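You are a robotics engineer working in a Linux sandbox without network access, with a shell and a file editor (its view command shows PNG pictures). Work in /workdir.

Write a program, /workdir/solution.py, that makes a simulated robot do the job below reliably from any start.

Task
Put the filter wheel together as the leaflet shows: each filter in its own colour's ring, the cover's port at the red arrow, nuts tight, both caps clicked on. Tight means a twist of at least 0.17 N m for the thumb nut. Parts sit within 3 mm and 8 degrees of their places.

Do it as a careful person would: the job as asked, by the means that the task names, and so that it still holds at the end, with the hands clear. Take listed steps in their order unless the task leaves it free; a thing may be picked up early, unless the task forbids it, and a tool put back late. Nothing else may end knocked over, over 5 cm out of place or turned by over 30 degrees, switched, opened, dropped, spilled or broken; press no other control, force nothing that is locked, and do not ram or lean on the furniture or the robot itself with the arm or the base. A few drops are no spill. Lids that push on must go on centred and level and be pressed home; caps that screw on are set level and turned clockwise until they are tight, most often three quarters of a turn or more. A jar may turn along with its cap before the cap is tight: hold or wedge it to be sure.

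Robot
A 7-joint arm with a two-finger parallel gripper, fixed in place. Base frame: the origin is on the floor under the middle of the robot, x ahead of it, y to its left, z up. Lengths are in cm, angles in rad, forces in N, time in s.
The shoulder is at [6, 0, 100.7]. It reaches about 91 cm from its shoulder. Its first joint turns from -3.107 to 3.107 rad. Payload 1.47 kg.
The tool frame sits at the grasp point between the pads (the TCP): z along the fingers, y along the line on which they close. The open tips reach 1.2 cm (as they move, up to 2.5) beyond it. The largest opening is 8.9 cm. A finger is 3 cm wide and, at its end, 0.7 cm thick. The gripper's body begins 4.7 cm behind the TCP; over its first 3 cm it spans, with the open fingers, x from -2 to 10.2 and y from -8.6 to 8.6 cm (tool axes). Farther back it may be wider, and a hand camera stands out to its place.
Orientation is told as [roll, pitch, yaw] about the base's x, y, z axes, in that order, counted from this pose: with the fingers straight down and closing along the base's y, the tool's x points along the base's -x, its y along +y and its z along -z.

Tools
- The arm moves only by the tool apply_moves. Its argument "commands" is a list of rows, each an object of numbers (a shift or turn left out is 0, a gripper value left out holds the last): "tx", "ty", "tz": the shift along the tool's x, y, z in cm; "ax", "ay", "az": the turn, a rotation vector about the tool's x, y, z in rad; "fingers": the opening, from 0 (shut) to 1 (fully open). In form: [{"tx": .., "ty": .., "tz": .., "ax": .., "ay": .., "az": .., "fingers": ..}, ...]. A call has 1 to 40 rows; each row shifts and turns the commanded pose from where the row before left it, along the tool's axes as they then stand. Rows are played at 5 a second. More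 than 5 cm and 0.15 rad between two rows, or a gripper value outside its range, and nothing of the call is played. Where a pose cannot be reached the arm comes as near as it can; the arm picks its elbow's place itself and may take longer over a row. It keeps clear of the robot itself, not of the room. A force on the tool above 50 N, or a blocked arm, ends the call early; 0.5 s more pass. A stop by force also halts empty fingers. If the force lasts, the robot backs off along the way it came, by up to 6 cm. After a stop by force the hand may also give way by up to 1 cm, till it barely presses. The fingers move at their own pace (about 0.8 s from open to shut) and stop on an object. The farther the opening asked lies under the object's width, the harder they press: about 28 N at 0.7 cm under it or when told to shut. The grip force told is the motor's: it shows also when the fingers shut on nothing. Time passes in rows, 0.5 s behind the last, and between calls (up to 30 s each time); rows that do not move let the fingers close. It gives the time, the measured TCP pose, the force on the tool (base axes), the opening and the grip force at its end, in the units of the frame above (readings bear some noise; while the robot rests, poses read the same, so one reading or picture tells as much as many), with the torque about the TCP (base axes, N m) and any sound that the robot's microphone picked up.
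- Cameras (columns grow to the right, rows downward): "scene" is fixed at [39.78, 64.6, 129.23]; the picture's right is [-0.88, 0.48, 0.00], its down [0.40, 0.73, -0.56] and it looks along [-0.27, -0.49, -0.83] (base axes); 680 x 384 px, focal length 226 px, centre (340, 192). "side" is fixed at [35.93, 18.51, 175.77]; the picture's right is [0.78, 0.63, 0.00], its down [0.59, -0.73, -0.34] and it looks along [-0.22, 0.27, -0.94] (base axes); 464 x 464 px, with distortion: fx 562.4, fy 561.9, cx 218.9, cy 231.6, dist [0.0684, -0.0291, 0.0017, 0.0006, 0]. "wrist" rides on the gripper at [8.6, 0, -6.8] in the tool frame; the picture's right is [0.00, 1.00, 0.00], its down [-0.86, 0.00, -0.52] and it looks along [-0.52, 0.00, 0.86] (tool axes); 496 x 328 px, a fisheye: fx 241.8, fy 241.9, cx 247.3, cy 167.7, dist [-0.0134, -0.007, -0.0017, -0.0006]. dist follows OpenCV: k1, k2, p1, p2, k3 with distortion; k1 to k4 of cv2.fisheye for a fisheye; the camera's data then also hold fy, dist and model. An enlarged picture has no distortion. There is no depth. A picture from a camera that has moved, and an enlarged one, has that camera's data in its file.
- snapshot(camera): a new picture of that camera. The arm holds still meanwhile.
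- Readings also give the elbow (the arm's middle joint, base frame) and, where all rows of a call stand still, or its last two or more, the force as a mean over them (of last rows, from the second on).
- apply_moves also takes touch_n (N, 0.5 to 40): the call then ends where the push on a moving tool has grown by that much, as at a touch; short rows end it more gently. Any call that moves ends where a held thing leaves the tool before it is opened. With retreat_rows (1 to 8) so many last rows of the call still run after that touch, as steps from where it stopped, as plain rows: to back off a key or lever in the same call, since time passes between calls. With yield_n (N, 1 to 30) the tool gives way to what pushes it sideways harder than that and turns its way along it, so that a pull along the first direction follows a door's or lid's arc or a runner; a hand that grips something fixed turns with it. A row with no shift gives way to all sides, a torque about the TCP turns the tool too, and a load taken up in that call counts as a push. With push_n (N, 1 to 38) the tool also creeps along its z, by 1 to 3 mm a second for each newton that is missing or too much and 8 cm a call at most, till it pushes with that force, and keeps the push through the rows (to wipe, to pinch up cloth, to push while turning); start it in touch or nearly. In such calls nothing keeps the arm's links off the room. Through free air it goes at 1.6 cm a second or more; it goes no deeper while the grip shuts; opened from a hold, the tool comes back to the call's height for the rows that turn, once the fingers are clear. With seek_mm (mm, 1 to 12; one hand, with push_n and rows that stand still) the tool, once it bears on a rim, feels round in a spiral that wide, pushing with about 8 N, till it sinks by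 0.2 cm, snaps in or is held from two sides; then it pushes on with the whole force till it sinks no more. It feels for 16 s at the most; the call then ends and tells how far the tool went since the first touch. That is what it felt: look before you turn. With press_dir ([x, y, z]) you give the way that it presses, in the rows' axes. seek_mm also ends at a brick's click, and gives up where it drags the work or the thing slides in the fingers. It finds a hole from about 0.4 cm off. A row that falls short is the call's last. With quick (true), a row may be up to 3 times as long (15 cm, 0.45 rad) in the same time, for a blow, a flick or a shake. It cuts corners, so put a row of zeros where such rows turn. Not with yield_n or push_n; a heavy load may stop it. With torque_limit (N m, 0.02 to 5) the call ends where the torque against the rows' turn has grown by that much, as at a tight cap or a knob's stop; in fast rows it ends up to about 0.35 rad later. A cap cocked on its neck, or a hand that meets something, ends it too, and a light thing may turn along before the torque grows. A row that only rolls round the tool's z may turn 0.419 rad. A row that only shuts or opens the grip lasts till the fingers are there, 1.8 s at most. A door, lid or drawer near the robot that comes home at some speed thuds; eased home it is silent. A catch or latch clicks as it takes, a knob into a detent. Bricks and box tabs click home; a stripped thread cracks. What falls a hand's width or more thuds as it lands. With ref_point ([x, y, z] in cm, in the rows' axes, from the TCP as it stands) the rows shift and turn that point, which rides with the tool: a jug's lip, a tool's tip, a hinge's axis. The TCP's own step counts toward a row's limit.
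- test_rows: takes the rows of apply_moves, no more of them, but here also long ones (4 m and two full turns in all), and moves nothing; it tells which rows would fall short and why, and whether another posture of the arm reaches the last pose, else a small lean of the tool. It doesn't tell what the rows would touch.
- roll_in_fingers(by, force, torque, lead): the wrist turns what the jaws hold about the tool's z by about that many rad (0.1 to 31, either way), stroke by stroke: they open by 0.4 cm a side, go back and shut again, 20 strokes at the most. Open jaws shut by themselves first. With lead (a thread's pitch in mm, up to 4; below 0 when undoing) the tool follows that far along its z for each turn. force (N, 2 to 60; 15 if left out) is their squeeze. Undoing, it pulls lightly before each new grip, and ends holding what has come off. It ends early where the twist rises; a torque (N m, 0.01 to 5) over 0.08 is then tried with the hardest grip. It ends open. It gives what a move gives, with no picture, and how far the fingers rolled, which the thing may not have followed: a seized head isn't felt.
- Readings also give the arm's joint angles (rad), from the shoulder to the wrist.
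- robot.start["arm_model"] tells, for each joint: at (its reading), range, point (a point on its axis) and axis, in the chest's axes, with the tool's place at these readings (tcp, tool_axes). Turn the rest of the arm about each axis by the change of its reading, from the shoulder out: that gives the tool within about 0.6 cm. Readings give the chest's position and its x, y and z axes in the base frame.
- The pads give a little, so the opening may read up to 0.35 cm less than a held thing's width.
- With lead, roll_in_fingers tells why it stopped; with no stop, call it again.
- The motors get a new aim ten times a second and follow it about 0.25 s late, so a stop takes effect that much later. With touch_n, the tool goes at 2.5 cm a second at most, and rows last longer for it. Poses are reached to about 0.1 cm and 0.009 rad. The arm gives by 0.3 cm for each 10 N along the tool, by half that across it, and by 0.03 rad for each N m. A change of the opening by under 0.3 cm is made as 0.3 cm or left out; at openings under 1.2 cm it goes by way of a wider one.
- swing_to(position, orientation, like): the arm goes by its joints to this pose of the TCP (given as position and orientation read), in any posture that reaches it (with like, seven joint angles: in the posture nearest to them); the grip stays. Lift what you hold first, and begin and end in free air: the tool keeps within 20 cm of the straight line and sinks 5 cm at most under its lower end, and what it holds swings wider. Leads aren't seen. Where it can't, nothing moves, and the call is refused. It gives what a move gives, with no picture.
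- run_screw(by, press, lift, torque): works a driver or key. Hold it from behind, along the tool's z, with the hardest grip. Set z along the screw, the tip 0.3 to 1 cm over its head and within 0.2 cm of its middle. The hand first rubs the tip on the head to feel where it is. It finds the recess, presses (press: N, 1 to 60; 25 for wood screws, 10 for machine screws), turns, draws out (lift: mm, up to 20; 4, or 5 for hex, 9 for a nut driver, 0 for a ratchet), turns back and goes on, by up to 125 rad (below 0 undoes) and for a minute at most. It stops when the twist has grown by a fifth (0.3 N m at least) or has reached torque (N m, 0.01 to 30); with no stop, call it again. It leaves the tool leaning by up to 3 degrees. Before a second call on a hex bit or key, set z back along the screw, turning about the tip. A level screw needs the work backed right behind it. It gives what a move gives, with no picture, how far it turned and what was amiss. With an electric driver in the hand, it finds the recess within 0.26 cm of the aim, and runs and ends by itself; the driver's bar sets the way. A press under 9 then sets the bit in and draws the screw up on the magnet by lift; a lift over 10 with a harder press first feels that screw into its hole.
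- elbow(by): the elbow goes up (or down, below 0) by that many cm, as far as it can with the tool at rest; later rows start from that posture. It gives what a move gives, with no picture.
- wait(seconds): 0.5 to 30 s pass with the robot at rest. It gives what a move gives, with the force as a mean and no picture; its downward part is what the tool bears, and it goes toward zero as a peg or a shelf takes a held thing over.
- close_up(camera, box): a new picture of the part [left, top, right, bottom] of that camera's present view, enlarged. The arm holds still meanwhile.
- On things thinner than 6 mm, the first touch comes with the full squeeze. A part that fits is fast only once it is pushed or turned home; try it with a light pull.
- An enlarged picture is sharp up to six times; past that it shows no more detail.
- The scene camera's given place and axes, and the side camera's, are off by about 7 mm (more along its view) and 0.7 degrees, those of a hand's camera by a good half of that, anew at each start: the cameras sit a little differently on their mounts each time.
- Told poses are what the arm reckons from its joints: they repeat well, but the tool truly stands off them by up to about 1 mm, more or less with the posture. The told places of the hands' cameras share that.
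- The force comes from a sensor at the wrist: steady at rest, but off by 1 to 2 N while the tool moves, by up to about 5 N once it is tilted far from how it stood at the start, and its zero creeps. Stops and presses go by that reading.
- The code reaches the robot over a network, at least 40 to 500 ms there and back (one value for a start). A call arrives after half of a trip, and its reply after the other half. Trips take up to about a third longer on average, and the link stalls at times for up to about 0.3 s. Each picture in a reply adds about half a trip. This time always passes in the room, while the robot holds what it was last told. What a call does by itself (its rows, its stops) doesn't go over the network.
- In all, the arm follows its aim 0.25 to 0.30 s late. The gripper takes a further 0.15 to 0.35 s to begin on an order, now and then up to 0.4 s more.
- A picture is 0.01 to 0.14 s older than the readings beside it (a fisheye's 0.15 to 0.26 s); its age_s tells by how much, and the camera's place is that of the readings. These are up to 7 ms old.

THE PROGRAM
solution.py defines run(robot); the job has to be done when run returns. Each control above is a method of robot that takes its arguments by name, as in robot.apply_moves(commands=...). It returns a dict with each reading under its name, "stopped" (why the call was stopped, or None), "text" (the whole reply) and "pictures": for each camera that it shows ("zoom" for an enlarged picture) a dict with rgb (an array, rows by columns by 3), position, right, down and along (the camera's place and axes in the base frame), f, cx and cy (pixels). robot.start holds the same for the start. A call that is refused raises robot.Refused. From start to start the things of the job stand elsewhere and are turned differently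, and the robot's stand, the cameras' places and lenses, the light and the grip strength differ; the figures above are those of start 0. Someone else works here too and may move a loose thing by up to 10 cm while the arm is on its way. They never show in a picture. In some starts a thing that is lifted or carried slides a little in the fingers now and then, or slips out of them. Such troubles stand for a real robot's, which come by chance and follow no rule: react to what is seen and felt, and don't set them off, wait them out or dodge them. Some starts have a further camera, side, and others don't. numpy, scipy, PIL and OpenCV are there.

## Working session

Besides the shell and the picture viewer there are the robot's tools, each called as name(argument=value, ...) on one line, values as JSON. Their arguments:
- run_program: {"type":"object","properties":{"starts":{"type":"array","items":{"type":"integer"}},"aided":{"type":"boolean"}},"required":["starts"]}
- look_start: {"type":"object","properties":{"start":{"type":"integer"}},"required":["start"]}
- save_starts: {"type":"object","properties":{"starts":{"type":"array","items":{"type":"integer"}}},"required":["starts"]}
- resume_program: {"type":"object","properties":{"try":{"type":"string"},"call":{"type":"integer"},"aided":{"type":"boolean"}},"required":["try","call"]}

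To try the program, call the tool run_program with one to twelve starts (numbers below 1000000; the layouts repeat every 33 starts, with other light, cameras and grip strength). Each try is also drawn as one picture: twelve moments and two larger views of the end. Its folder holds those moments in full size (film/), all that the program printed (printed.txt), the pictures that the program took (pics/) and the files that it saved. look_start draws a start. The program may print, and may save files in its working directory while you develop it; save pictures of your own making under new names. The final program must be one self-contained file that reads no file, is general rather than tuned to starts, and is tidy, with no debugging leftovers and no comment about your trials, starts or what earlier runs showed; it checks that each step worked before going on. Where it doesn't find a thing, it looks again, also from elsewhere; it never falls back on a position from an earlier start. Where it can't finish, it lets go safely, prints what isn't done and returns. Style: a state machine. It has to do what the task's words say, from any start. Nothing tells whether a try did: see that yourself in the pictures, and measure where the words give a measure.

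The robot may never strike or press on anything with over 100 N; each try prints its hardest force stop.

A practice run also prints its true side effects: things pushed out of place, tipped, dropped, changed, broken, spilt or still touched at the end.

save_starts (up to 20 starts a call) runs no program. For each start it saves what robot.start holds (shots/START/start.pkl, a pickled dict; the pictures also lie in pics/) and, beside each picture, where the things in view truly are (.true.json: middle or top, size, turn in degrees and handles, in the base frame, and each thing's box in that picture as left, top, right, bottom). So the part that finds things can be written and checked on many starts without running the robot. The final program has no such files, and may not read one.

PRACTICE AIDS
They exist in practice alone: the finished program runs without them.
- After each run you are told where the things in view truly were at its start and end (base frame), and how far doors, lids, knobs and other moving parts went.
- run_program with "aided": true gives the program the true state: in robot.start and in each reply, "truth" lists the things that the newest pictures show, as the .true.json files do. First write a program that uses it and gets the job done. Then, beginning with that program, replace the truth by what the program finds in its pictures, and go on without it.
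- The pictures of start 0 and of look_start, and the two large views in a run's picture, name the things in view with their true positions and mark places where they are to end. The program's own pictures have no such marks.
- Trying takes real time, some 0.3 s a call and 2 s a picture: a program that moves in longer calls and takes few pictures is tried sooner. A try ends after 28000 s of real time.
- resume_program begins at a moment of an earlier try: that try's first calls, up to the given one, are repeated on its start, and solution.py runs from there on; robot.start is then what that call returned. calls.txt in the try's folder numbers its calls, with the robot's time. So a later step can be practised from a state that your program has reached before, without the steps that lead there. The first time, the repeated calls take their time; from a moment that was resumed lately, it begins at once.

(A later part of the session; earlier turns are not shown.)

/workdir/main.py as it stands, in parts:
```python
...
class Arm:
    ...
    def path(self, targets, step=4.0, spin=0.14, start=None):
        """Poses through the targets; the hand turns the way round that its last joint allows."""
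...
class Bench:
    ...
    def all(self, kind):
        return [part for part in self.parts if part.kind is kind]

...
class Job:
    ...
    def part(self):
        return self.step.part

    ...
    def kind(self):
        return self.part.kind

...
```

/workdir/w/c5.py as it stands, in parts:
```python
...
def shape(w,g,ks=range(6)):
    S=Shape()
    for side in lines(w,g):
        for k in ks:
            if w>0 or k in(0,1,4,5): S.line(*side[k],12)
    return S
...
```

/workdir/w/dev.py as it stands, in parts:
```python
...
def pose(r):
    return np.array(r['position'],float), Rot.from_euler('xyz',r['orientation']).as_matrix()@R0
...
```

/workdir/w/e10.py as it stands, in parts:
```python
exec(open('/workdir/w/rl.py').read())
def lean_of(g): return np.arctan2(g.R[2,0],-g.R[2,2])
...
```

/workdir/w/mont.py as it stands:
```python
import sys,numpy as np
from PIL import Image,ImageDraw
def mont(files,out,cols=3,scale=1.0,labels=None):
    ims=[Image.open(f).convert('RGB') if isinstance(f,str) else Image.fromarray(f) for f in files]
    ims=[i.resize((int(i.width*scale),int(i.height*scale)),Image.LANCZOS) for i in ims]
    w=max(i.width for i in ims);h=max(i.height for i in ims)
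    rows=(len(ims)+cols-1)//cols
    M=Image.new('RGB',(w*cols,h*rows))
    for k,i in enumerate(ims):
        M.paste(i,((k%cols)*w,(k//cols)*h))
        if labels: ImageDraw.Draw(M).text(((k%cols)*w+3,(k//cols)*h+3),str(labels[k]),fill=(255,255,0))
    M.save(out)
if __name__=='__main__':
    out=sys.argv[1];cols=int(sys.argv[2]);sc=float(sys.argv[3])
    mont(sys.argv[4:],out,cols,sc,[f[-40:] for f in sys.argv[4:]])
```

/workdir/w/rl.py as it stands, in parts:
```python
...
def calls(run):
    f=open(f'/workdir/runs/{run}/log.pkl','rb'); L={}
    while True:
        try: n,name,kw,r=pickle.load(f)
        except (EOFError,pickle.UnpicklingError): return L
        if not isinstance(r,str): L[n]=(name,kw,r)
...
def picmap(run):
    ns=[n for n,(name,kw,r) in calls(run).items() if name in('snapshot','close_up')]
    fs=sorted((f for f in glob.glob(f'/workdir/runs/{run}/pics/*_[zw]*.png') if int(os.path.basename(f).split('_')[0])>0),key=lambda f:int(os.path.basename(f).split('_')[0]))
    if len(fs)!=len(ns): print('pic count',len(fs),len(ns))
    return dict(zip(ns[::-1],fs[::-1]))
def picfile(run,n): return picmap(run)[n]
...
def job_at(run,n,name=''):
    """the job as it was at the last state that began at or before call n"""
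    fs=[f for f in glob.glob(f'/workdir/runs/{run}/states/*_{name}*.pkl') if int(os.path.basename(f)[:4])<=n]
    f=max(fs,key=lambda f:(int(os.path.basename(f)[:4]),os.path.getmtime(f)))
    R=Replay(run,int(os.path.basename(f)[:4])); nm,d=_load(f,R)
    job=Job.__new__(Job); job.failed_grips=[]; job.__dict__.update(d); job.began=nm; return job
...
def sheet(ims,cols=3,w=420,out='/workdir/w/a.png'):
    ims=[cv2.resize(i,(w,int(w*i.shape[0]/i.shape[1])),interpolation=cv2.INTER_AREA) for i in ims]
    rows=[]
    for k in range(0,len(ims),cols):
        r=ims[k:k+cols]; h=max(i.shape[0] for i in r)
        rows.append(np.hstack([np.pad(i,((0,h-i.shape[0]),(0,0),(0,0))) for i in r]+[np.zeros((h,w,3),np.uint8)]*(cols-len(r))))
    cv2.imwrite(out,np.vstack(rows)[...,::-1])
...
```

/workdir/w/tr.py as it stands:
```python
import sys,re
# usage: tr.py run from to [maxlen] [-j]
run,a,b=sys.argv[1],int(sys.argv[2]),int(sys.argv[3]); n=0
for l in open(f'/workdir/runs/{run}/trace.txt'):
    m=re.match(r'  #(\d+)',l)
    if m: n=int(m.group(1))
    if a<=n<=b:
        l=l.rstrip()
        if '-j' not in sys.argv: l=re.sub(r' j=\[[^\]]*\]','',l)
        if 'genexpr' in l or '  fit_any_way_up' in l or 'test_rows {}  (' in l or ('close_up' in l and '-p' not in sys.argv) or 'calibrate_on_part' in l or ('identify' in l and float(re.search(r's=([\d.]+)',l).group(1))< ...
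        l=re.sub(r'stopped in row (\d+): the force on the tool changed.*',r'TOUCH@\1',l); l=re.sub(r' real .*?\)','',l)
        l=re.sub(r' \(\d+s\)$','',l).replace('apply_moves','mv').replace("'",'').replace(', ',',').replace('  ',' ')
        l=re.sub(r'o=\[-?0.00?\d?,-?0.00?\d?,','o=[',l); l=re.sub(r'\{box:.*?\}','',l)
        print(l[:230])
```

View /workdir/w/a.png

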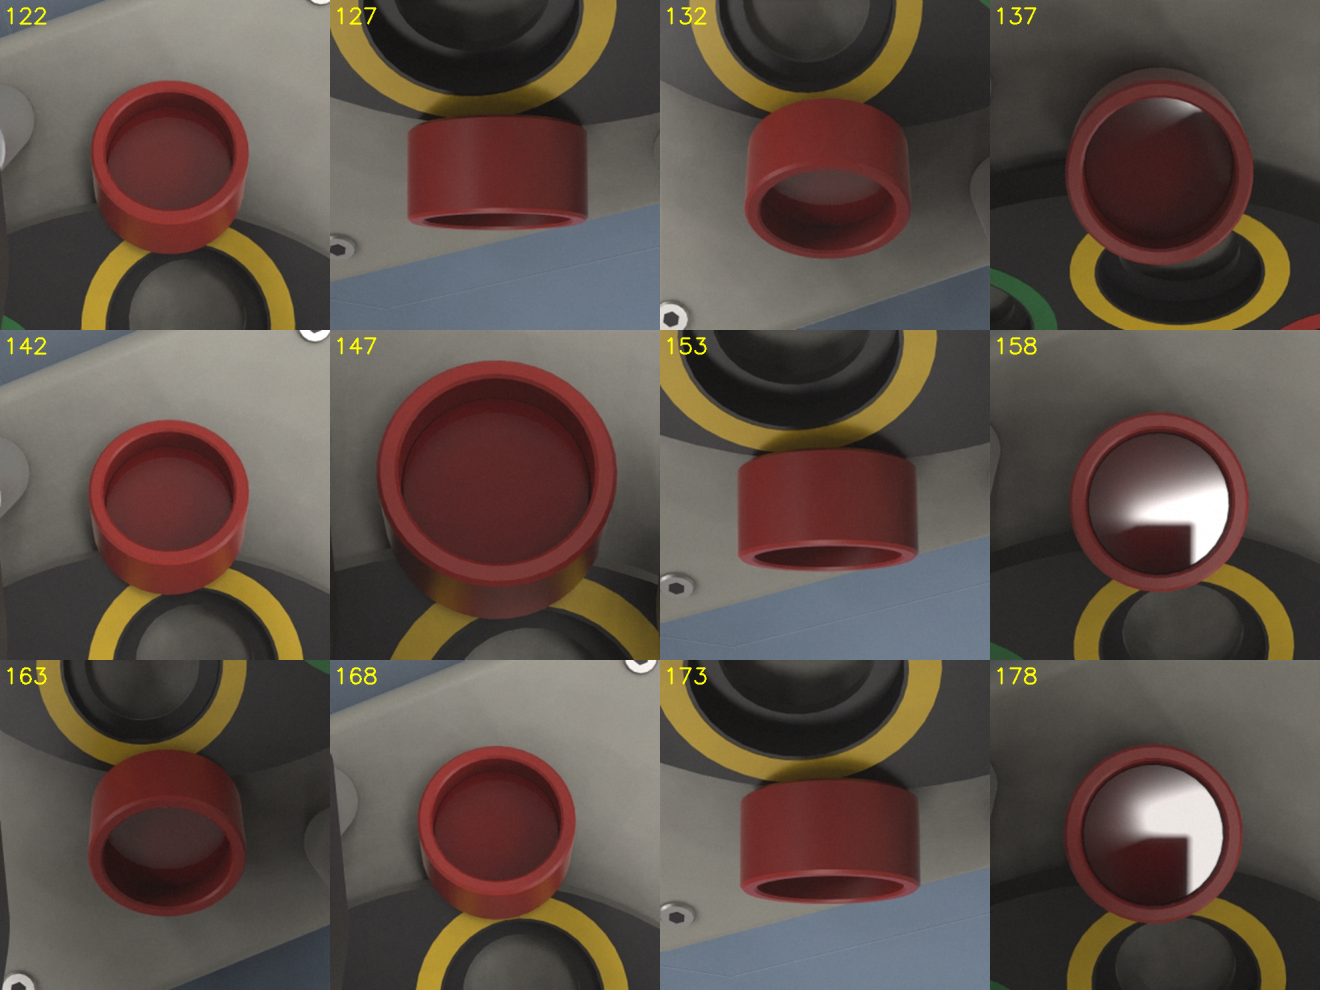

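```bash
cd /workdir && python3 w/tr.py 030_start15 186 240 -p | cut -c1-170 | grep -v ' mv\[' | head -60; python3 w/tr.py 030_start11 170 210 -p | cut -c1-170 | grep -v ' mv\[' | head -50; python3 w/tr.py 030_start9 246 280 -p | cut -c1-170 | grep -v ' mv\[' | head -50; python3 w/tr.py 030_start18 138 175 -p | cut -c1-170 | grep -v ' mv\[' | head -50
```

```text
!! TROUBLE the part has slipped out of the fingers
== RECOVER @187 [dust cap]
== APPROACH @190 [dust cap]
== REVIEW @190 [dust cap]
 #193 close_up  
   confirm BASE s=0.81 n=99 p=[15.26 51.36 74.07] yaw=-68.4 tilt=0.000
   confirm BASE s=0.80 n=99 p=[15.26 51.36 74.06] yaw=-68.4 tilt=0.000
== APPROACH @193 [dust cap]
== SEARCH @193 [dust cap]
 #196 snapshot {} 
 #197 close_up  
   any_way[1] dust cap from [10.73 49.87 85.12] s=0.48 n=82 mid=[11.25 50.45 86.37] tilt=0.81
 #198 close_up  
   any_way[1] dust cap from [11.79 50.53 85.12] s=0.60 n=82 mid=[11.97 51.38 86.15] tilt=0.69
 #201 close_up  
 #204 close_up  
 #207 close_up  
   any_way[3] dust cap from [11.97 51.38 86.15] s=0.28 n=379 mid=[12.37 50.61 84.51] tilt=3.09
 #208 close_up  
   any_way[1] dust cap from [11.93 49.34 85.12] s=0.50 n=106 mid=[13.13 48.69 86.46] tilt=1.59
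 #211 close_up  
 #214 close_up  
 #217 close_up  
   any_way[3] dust cap from [13.13 48.69 86.46] s=0.21 n=383 mid=[12.75 49.24 86.27] tilt=2.39
 #218 close_up  
   any_way[1] dust cap from [10.86 48.67 85.12] s=0.26 n=136 mid=[12.16 48.28 86.57] tilt=1.56
 #219 close_up  
   any_way[1] dust cap from [10.46 51.07 85.12] s=0.44 n=96 mid=[12.14 50.74 86.2 ] tilt=2.38
 #222 snapshot {} 
 #223 close_up  
   any_way[1] dust cap from [11.35 49.62 85.05] s=0.53 n=83 mid=[10.98 50.03 86.04] tilt=0.61
 #226 close_up  
 #229 close_up  
 #232 close_up  
   any_way[3] dust cap from [10.98 50.03 86.04] s=0.22 n=381 mid=[11.46 50.07 84.55] tilt=3.08
 #233 close_up  
   any_way[1] dust cap from [11.08 50.82 85.05] s=0.51 n=112 mid=[12.05 50.88 86.32] tilt=2.31
 #236 close_up  
 #239 close_up  
!! TROUBLE the part has slipped out of the fingers
== RECOVER @170 [filter 3]
== APPROACH @172 [filter 3]
== REVIEW @172 [filter 3]
 #175 close_up  
   confirm BASE s=0.88 n=248 p=[25.38 49.58 74.04] yaw=2.2 tilt=0.000
== APPROACH @175 [filter 3]
== SEARCH @175 [filter 3]
 #178 snapshot {} 
 #179 close_up  
   any_way[1] filter from [22.29 45.09 80.09] s=0.35 n=120 mid=[22.64 45.86 80.58] tilt=1.57
 #180 close_up  
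   any_way[1] filter from [19.68 49.49 80.09] s=0.52 n=107 mid=[19.83 49.88 80.51] tilt=1.58
 #183 close_up  
 #186 close_up  
 #189 close_up  
   any_way[3] filter from [19.83 49.88 80.51] s=0.23 n=348 mid=[19.79 49.84 80.56] tilt=0.79
 #190 close_up  
   any_way[1] filter from [25.39 45.42 80.09] s=0.66 n=98 mid=[25.73 45.18 79.93] tilt=0.16
 #193 close_up  
 #196 close_up  
 #199 close_up  
   any_way[3] filter from [25.73 45.18 79.93] s=0.42 n=294 mid=[25.58 45.51 79.36] tilt=0.01
 #200 close_up  
   any_way[1] filter from [23.29 57.25 78.67] s=0.54 n=24 mid=[23.93 55.05 79.19] tilt=1.61
 #203 close_up  
 #206 close_up  
 #209 close_up  
   any_way[3] filter from [23.93 55.05 79.19] s=0.40 n=212 mid=[24.52 55.26 79.3 ] tilt=0.84
 #210 close_up  
   any_way[1] filter from [26.55 57.42 78.67] s=0.51 n=77 mid=[26.66 56.55 79.18] tilt=1.67
!! TROUBLE the part has slipped out of the fingers
== RECOVER @246 [filter 3]
== APPROACH @248 [filter 3]
== REVIEW @248 [filter 3]
 #251 close_up  
   confirm BASE s=0.82 n=282 p=[ 7.99 58.16 74.06] yaw=-84.4 tilt=0.000
   confirm BASE s=0.82 n=282 p=[ 7.99 58.16 74.06] yaw=-84.4 tilt=0.000
== APPROACH @251 [filter 3]
== SEARCH @251 [filter 3]
 #254 snapshot {} 
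 #255 close_up  
   any_way[1] filter from [ 7.71 58.85 81.99] s=0.56 n=142 mid=[ 7.81 59.62 82.56] tilt=1.58
 #258 close_up  
 #261 close_up  
 #264 close_up  
   any_way[3] filter from [ 7.81 59.62 82.56] s=0.34 n=350 mid=[ 7.61 60.2 82.22] tilt=0.40
 #265 close_up  
   any_way[1] filter from [-8.72 58.83 79.32] s=0.59 n=97 mid=[-8.32 59.36 79.4 ] tilt=2.56
 #268 close_up  
 #271 close_up  
 #274 close_up  
   any_way[3] filter from [-8.32 59.36 79.4 ] s=0.13 n=364 mid=[-8.26 59.77 79.21] tilt=1.54
 #275 close_up  
   any_way[1] filter from [-10.36 59.48 76.87] s=0.22 n=99 mid=[-9.16 59.7 77.45] tilt=1.55
 #276 close_up  
   any_way[1] filter from [-16.  55.07 80.43] s=0.15 n=14 mid=[-16.28 54.57 80.3 ] tilt=0.02
 #277 close_up  
   any_way[1] filter from [-15.82 54.03 81.1 ] s=0.20 n=11 mid=[-15.9  54.68 80.96] tilt=0.12
 #280 snapshot {} 
!! TROUBLE the part has slipped out of the fingers
== RECOVER @138 [thumb nut 1]
== APPROACH @140 [thumb nut 1]
== REVIEW @140 [thumb nut 1]
 #143 close_up  
   confirm BASE s=0.72 n=158 p=[23.94 45.56 74.03] yaw=-0.1 tilt=0.000
   confirm BASE s=0.70 n=158 p=[23.94 45.56 74.03] yaw=-0.1 tilt=0.000
   confirm BASE s=0.71 n=154 p=[23.93 45.74 74.03] yaw=-0.2 tilt=0.000
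== APPROACH @143 [thumb nut 1]
== SEARCH @143 [thumb nut 1]
 #146 snapshot {} 
 #147 close_up  
   any_way[1] thumb nut from [39.94 41.09 75.02] s=0.60 n=147 mid=[40.08 41.04 75.49] tilt=1.55
 #150 close_up  
 #153 close_up  
 #156 close_up  
   any_way[3] thumb nut from [40.08 41.04 75.49] s=0.32 n=461 mid=[40.02 40.63 74.72] tilt=3.12
 #157 close_up  
   any_way[1] thumb nut from [40.09 40.85 75.02] s=0.44 n=144 mid=[40.5 40.31 75.45] tilt=1.54
 #160 snapshot {} 
 #161 close_up  
   any_way[1] thumb nut from [39.68 40.78 75.02] s=0.45 n=173 mid=[39.46 40.49 75.42] tilt=1.59
 #162 close_up  
   any_way[1] thumb nut from [40.01 40.68 75.02] s=0.57 n=140 mid=[39.82 40.73 75.25] tilt=1.56
 #165 close_up  
 #168 close_up  
 #171 close_up  
   any_way[3] thumb nut from [39.82 40.73 75.25] s=0.38 n=433 mid=[40.23 40.73 74.71] tilt=1.57
 #172 close_up  
   any_way[1] thumb nut from [31.83 29.98 75.02] s=0.35 n=98 mid=[31.86 30.53 75.37] tilt=1.65
 #175 snapshot {} 
```

```bash
cd /workdir && python3 - <<'E'
exec(open('/workdir/w/rl.py').read())
ims=[]
for run,ns in (('030_start15',(196,198,201,204)),('030_start11',(178,179,180,183)),('030_start9',(254,255,258,261)),('030_start18',(146,160,175,147))):
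    for n in ns:
        im=cv2.imread(picfile(run,n))[...,::-1].copy()
        cv2.putText(im,run[9:]+':'+str(n),(5,int(im.shape[1]/14)),0,im.shape[1]/450,(255,255,0),2); ims.append(im)
sheet(ims,cols=4,w=380)
E
```

```text
(no output)
```

View /workdir/w/a.png

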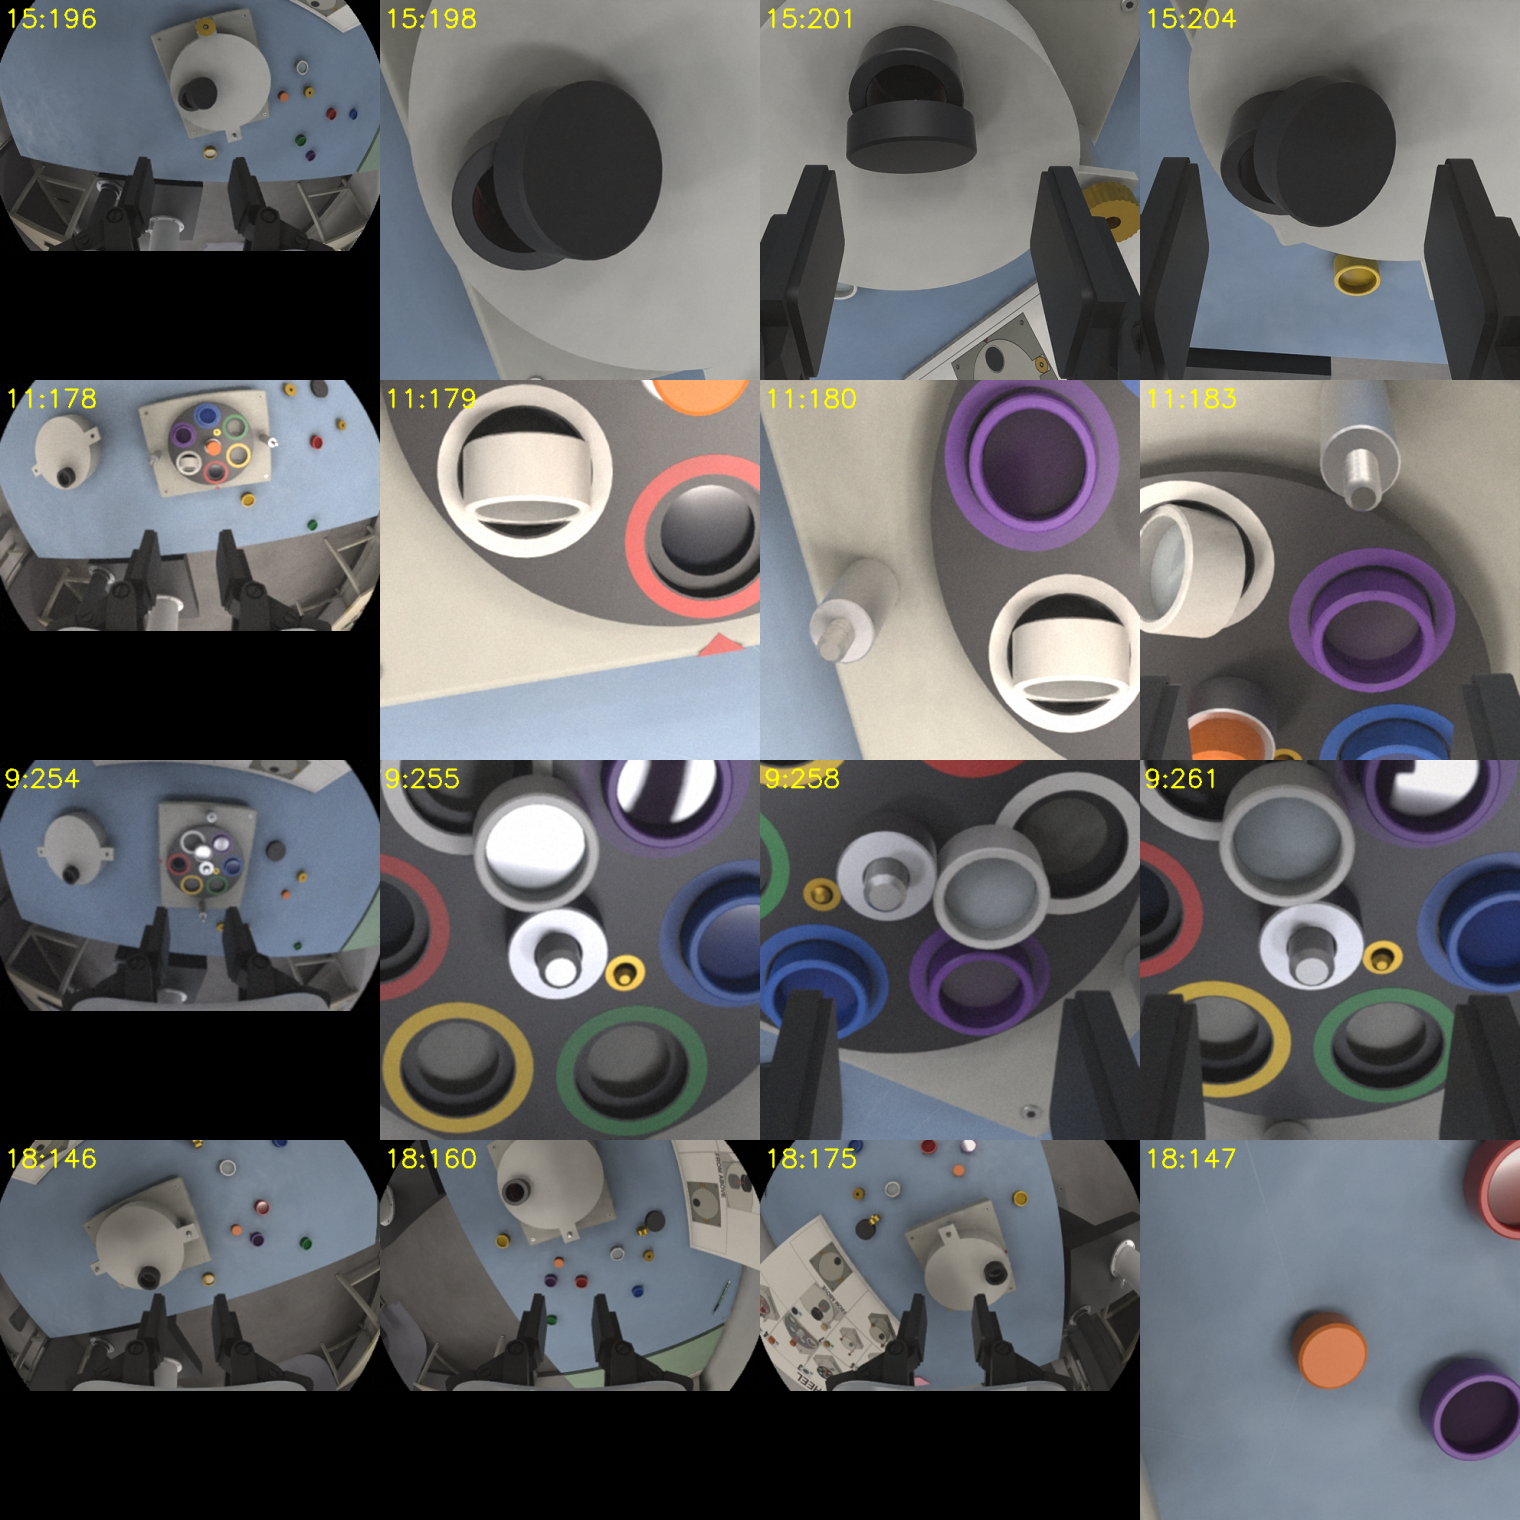

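```bash
cd /workdir && ls runs | awk -F_ '{print $1}' | uniq -c | tr '\n' ';'; echo; for r in runs/*; do if [ -f $r/trace.txt ] && [ -f $r/log.pkl ]; then c=$(grep -c 'any_way' $r/trace.txt); s=$(grep -c '== SEARCH' $r/trace.txt); [ $s -gt 0 ] && echo -n "$(basename $r):$s/$c "; fi; done; echo; df -h /workdir | tail -1; python3 - <<'E'
exec(open('/workdir/w/rl.py').read())
L=calls('030_start15'); print(L[198][2]['truth'][:30][-1]); print([t for t in L[198][2]['truth'] if 'cap' in t['name']]); print(L[198][2]['pictures']['zoom'])
E
```

```text
      1 003;      1 004;      1 005;      1 006;      1 007;      1 008;      6 009;      1 010;      1 011;      1 012;      1 013;      1 014;      1 015;      1 016;      1 017;      4 018;      6 019;      4 020;     12 021;     12 022;      1 023;      1 024;     12 025;     12 026;     12 027;     12 028;     12 029;     12 030;
018_start0:4/0 018_start1:4/0 018_start28:7/0 019_start0:1/0 019_start2:9/0 019_start23:1/0 019_start31:11/0 019_start8:9/0 020_start2:4/1040 020_start21:2/520 020_start28:4/1040 021_start31:1/2 021_start36:2/0 021_start40:4/122 021_start46:1/2 021_start47:1/2 021_start54:1/2 021_start62:4/6 021_start8:1/0 022_start40:2/4 022_start42:1/2 022_start71:1/66 022_start76:1/12 022_start77:2/2 022_start78:1/2 022_start81:1/0 022_start90:1/3 023_start71:1/2 025_start117:1/2 025_start118:1/0 025_start122:1/2 025_start124:1/0 025_start126:2/0 025_start88:2/4 026_start134:3/4 026_start135:1/0 026_start136:1/2 026_start137:2/2 026_start138:2/4 026_start139:1/2 026_start141:1/0 026_start144:2/4 028_start0:1/0 028_start178:8/16 028_start186:10/0 028_start5:1/0 028_start7:1/0 029_start0:16/273 029_start1:15/36 029_start10:1/2 029_start186:1/0 029_start2:13/33 029_start3:8/16 029_start4:4/0 029_start5:3/0 029_start6:4/0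 029_start7:4/0 029_start8:4/0 029_start9:6/251 030_start0:4/10 030_start10:4/34 030_start11:3/35 030_start12:4/32 030_start13:1/5 030_start14:2/6 030_start15:2/33 030_start16:3/14 030_start17:4/10 030_start18:2/36 030_start2:4/8 030_start9:6/35 
/dev/vda        252G  6.2G   76G   8% /
{'name': 'leaflet', 'centre': [23.1, 78.1, 87.3], 'size': [42.0, 19.3, 26.5], 'yaw': -7.0, 'tilt': 0, 'foot_top_z': [74.0, 100.5]}
[{'name': 'shaft cap', 'centre': [29.7, 48.5, 74.6], 'size': [2.0, 2.0, 1.2], 'yaw': 13.0, 'tilt': 0, 'foot_top_z': [74.0, 75.2]}, {'name': 'dust cap', 'centre': [12.4, 50.7, 84.1], 'size': [4.2, 4.2, 1.2], 'yaw': 105.0, 'tilt': 36, 'foot_top_z': [82.0, 86.3]}]
{'position': array([ 10.54,  58.62, 106.96]), 'right': array([ 1.  ,  0.07, -0.  ]), 'down': array([ 0.06, -0.86,  0.51]), 'along': array([ 0.03, -0.51, -0.86]), 'f': 1271.1, 'cx': 173.0, 'cy': 467.7, 'age_s': 0.206, 'shape': (496, 496, 3)}
```

```bash
cd /workdir && cat > w/ds.py <<'E'
"""dataset of searches for small parts (aided runs)"""
exec(open('/workdir/w/rl.py').read())
NAME={'filter':'camera filter','shaft cap':'shaft cap','dust cap':'dust cap','thumb nut':'thumb nut'}
def episodes(runs):
    for run in runs:
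        fs=sorted(glob.glob(f'/workdir/runs/{run}/states/*.pkl'),key=lambda f:(int(os.path.basename(f)[:4]),os.path.getmtime(f)))
        ns=[(int(os.path.basename(f)[:4]),os.path.basename(f)[5:-4]) for f in fs]
        L=calls(run); last=None
        for i,(n,name) in enumerate(ns):
            if name!='search': continue
            end=next((m for m,_ in ns[i+1:] if m>n),max(L))
            job=job_at(run,n,'search')
            if not job.kind.is_round: continue
            ps=[k for k in sorted(picmap(run)) if n<k<=end]
            T=None
            for k in ps:
                c=[t for t in L[k][2].get('truth') or [] if NAME[job.kind.name] in t['name']]
                c=[t for t in c if all(np.linalg.norm((p.pose(p.kind.middle)-t['centre'])[:2])>1.5 for p in job.bench.all(job.kind) if p.there)]
                if c: T=min(c,key=lambda t:np.linalg.norm((job.part.pose.p-t['centre'])[:2])); break
            if T is None or T['centre'][2]<70 or (last and np.allclose(last,T['centre'],atol=.2)): continue
            last=T['centre']
            yield dict(run=run,n=n,pics=[(k,L[k][0]) for k in ps],T=T,kind=job.kind.name,last=job.part.pose.p)
if __name__=='__main__':
    runs=[os.path.basename(r) for r in sorted(glob.glob('/workdir/runs/02[89]*')+glob.glob('/workdir/runs/030*'))]
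    E=list(episodes(runs)); pickle.dump(E,open('/workdir/w/episodes.pkl','wb'))
    for i,e in enumerate(E): print(i,e['run'],e['n'],e['kind'],e['T']['centre'],e['T']['tilt'],'d=%.0f'%np.linalg.norm((e['last']-e['T']['centre'])[:2]),len(e['pics']))
E
python3 w/ds.py 2>&1 | tail -90
```

```text
0 028_start178 82 shaft cap [46.2, 38.7, 74.6] 0 d=39 4
1 028_start178 105 shaft cap [53.6, 40.2, 74.6] 0 d=8 4
2 028_start178 128 shaft cap [18.9, 50.6, 75.0] 90 d=1 4
3 028_start178 151 shaft cap [19.0, 50.5, 74.6] 0 d=0 4
4 028_start178 174 shaft cap [19.1, 50.6, 75.0] 90 d=0 4
5 028_start178 197 shaft cap [19.8, 50.3, 74.6] 0 d=0 4
6 028_start178 221 shaft cap [19.9, 50.6, 75.0] 90 d=0 4
7 028_start178 244 shaft cap [20.0, 50.5, 74.6] 0 d=0 4
8 029_start0 71 shaft cap [31.1, 52.5, 75.0] 90 d=1 5
9 029_start0 99 shaft cap [31.2, 52.4, 74.6] 180 d=0 5
10 029_start0 127 shaft cap [30.8, 48.0, 74.6] 0 d=2 5
11 029_start0 155 dust cap [27.3, 54.9, 76.1] 90 d=1 5
12 029_start0 183 dust cap [27.8, 54.3, 74.6] 180 d=0 5
13 029_start0 279 dust cap [33.9, 46.8, 74.6] 180 d=3 5
14 029_start0 307 dust cap [35.2, 46.1, 74.6] 180 d=2 5
15 029_start0 335 dust cap [34.8, 46.3, 74.6] 180 d=3 5
16 029_start0 364 dust cap [37.5, 45.8, 76.1] 90 d=1 5
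17 029_start0 393 dust cap [39.6, 43.2, 75.0] 0 d=0 122
18 029_start1 62 thumb nut [32.0, 51.3, 75.2] 90 d=1 12
19 029_start1 105 thumb nut [32.8, 52.2, 74.7] 180 d=0 5
20 029_start1 133 thumb nut [33.7, 51.7, 75.2] 90 d=1 5
21 029_start1 161 thumb nut [34.2, 51.0, 74.7] 0 d=0 5
22 029_start1 189 dust cap [32.7, 49.9, 75.6] 148 d=2 7
23 029_start1 247 dust cap [37.2, 50.2, 75.3] 159 d=3 5
24 029_start1 292 dust cap [35.2, 47.6, 74.6] 180 d=4 5
25 029_start1 337 dust cap [35.7, 48.0, 74.6] 180 d=4 5
26 029_start1 399 dust cap [38.3, 46.8, 76.1] 90 d=1 5
27 029_start1 428 dust cap [39.4, 47.5, 74.6] 0 d=0 5
28 029_start10 137 thumb nut [16.3, 59.9, 78.7] 180 d=3 5
29 029_start2 71 filter [43.8, 43.6, 75.4] 90 d=1 5
30 029_start2 99 filter [44.8, 42.7, 74.7] 180 d=1 5
31 029_start2 127 filter [31.7, 29.4, 75.4] 90 d=1 5
32 029_start2 156 filter [31.6, 29.5, 74.7] 180 d=0 5
33 029_start2 185 dust cap [28.2, 54.8, 76.1] 90 d=1 17
34 029_start2 269 dust cap [40.3, 47.1, 74.6] 180 d=3 5
35 029_start2 298 dust cap [37.9, 46.5, 74.6] 180 d=3 5
36 029_start2 327 dust cap [38.2, 46.5, 74.6] 180 d=3 5
37 029_start2 356 dust cap [38.1, 47.0, 74.6] 180 d=3 5
38 029_start2 385 dust cap [40.3, 46.1, 74.6] 180 d=3 5
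39 029_start2 415 dust cap [42.4, 45.3, 76.1] 90 d=1 5
40 029_start2 444 dust cap [41.2, 45.9, 74.6] 0 d=0 5
41 029_start3 60 shaft cap [32.7, 51.4, 75.0] 90 d=1 5
42 029_start3 88 shaft cap [34.0, 51.2, 74.6] 180 d=0 5
43 029_start3 116 shaft cap [27.2, 38.0, 75.0] 90 d=0 5
44 029_start3 144 shaft cap [15.6, 37.7, 74.6] 0 d=1 5
45 029_start3 164 thumb nut [33.7, 38.2, 74.7] 0 d=9 5
46 029_start3 193 thumb nut [34.9, 37.8, 74.7] 180 d=2 5
47 029_start3 222 thumb nut [32.7, 36.6, 75.2] 90 d=0 5
48 029_start3 251 thumb nut [32.5, 36.8, 74.7] 0 d=0 5
49 029_start9 80 shaft cap [20.2, 51.6, 74.6] 0 d=8 5
50 029_start9 108 shaft cap [12.9, 58.8, 79.1] 138 d=5 93
51 029_start9 607 shaft cap [12.5, 58.6, 78.6] 180 d=0 111
52 030_start0 72 dust cap [46.6, 43.2, 76.1] 90 d=1 5
53 030_start0 130 dust cap [46.1, 43.8, 76.1] 90 d=1 9
54 030_start0 169 dust cap [47.1, 43.1, 74.6] 0 d=0 5
55 030_start10 116 thumb nut [16.4, 59.8, 78.7] 180 d=3 5
56 030_start10 145 thumb nut [-7.2, 54.7, 75.2] 90 d=1 5
57 030_start10 173 thumb nut [-7.7, 54.5, 74.7] 0 d=0 5
58 030_start11 83 filter [56.0, 45.4, 74.7] 0 d=1 5
59 030_start11 128 filter [28.9, 49.4, 79.8] 0 d=6 7
60 030_start11 175 filter [21.6, 47.2, 79.6] 120 d=0 53
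61 030_start12 82 filter [21.1, 55.1, 79.5] 88 d=0 32
62 030_start12 173 filter [1.0, 37.5, 74.7] 0 d=1 5
63 030_start12 240 filter [32.4, 48.7, 78.7] 0 d=3 5
64 030_start13 95 filter [40.1, 46.5, 79.3] 35 d=3 10
65 030_start14 97 thumb nut [35.0, 48.0, 74.7] 0 d=4 5
66 030_start14 180 thumb nut [16.8, 46.4, 83.1] 0 d=2 9
67 030_start15 112 thumb nut [20.6, 53.3, 83.1] 0 d=5 5
68 030_start15 193 dust cap [12.4, 50.7, 84.1] 36 d=2 55
69 030_start16 124 dust cap [17.9, 55.5, 83.0] 0 d=5 12
70 030_start16 165 dust cap [13.9, 54.9, 83.0] 0 d=4 10
71 030_start16 204 dust cap [9.7, 54.2, 84.0] 0 d=0 5
72 030_start17 69 shaft cap [8.5, 63.0, 74.6] 0 d=9 5
73 030_start17 98 shaft cap [11.5, 52.6, 82.9] 16 d=6 7
74 030_start17 129 shaft cap [-6.7, 35.5, 74.6] 0 d=0 5
75 030_start17 157 shaft cap [10.4, 43.7, 79.7] 0 d=3 5
76 030_start18 100 thumb nut [35.2, 46.7, 74.7] 0 d=3 5
77 030_start18 143 thumb nut [38.7, 58.3, 75.2] 90 d=14 64
78 030_start2 69 dust cap [52.7, 39.3, 76.1] 90 d=0 5
79 030_start2 97 dust cap [42.0, 34.5, 74.6] 180 d=0 5
80 030_start2 125 dust cap [41.8, 34.7, 76.1] 90 d=1 5
81 030_start2 153 dust cap [41.8, 34.7, 74.6] 0 d=0 5
82 030_start9 81 filter [19.7, 58.7, 75.4] 90 d=5 5
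83 030_start9 109 filter [-10.8, 41.3, 74.7] 180 d=0 5
84 030_start9 148 filter [35.5, 32.9, 74.7] 0 d=8 5
85 030_start9 176 filter [12.2, 61.2, 80.3] 23 d=3 6
86 030_start9 206 filter [24.7, 54.3, 74.7] 0 d=0 5
87 030_start9 251 filter [7.2, 60.5, 79.8] 0 d=2 38
```

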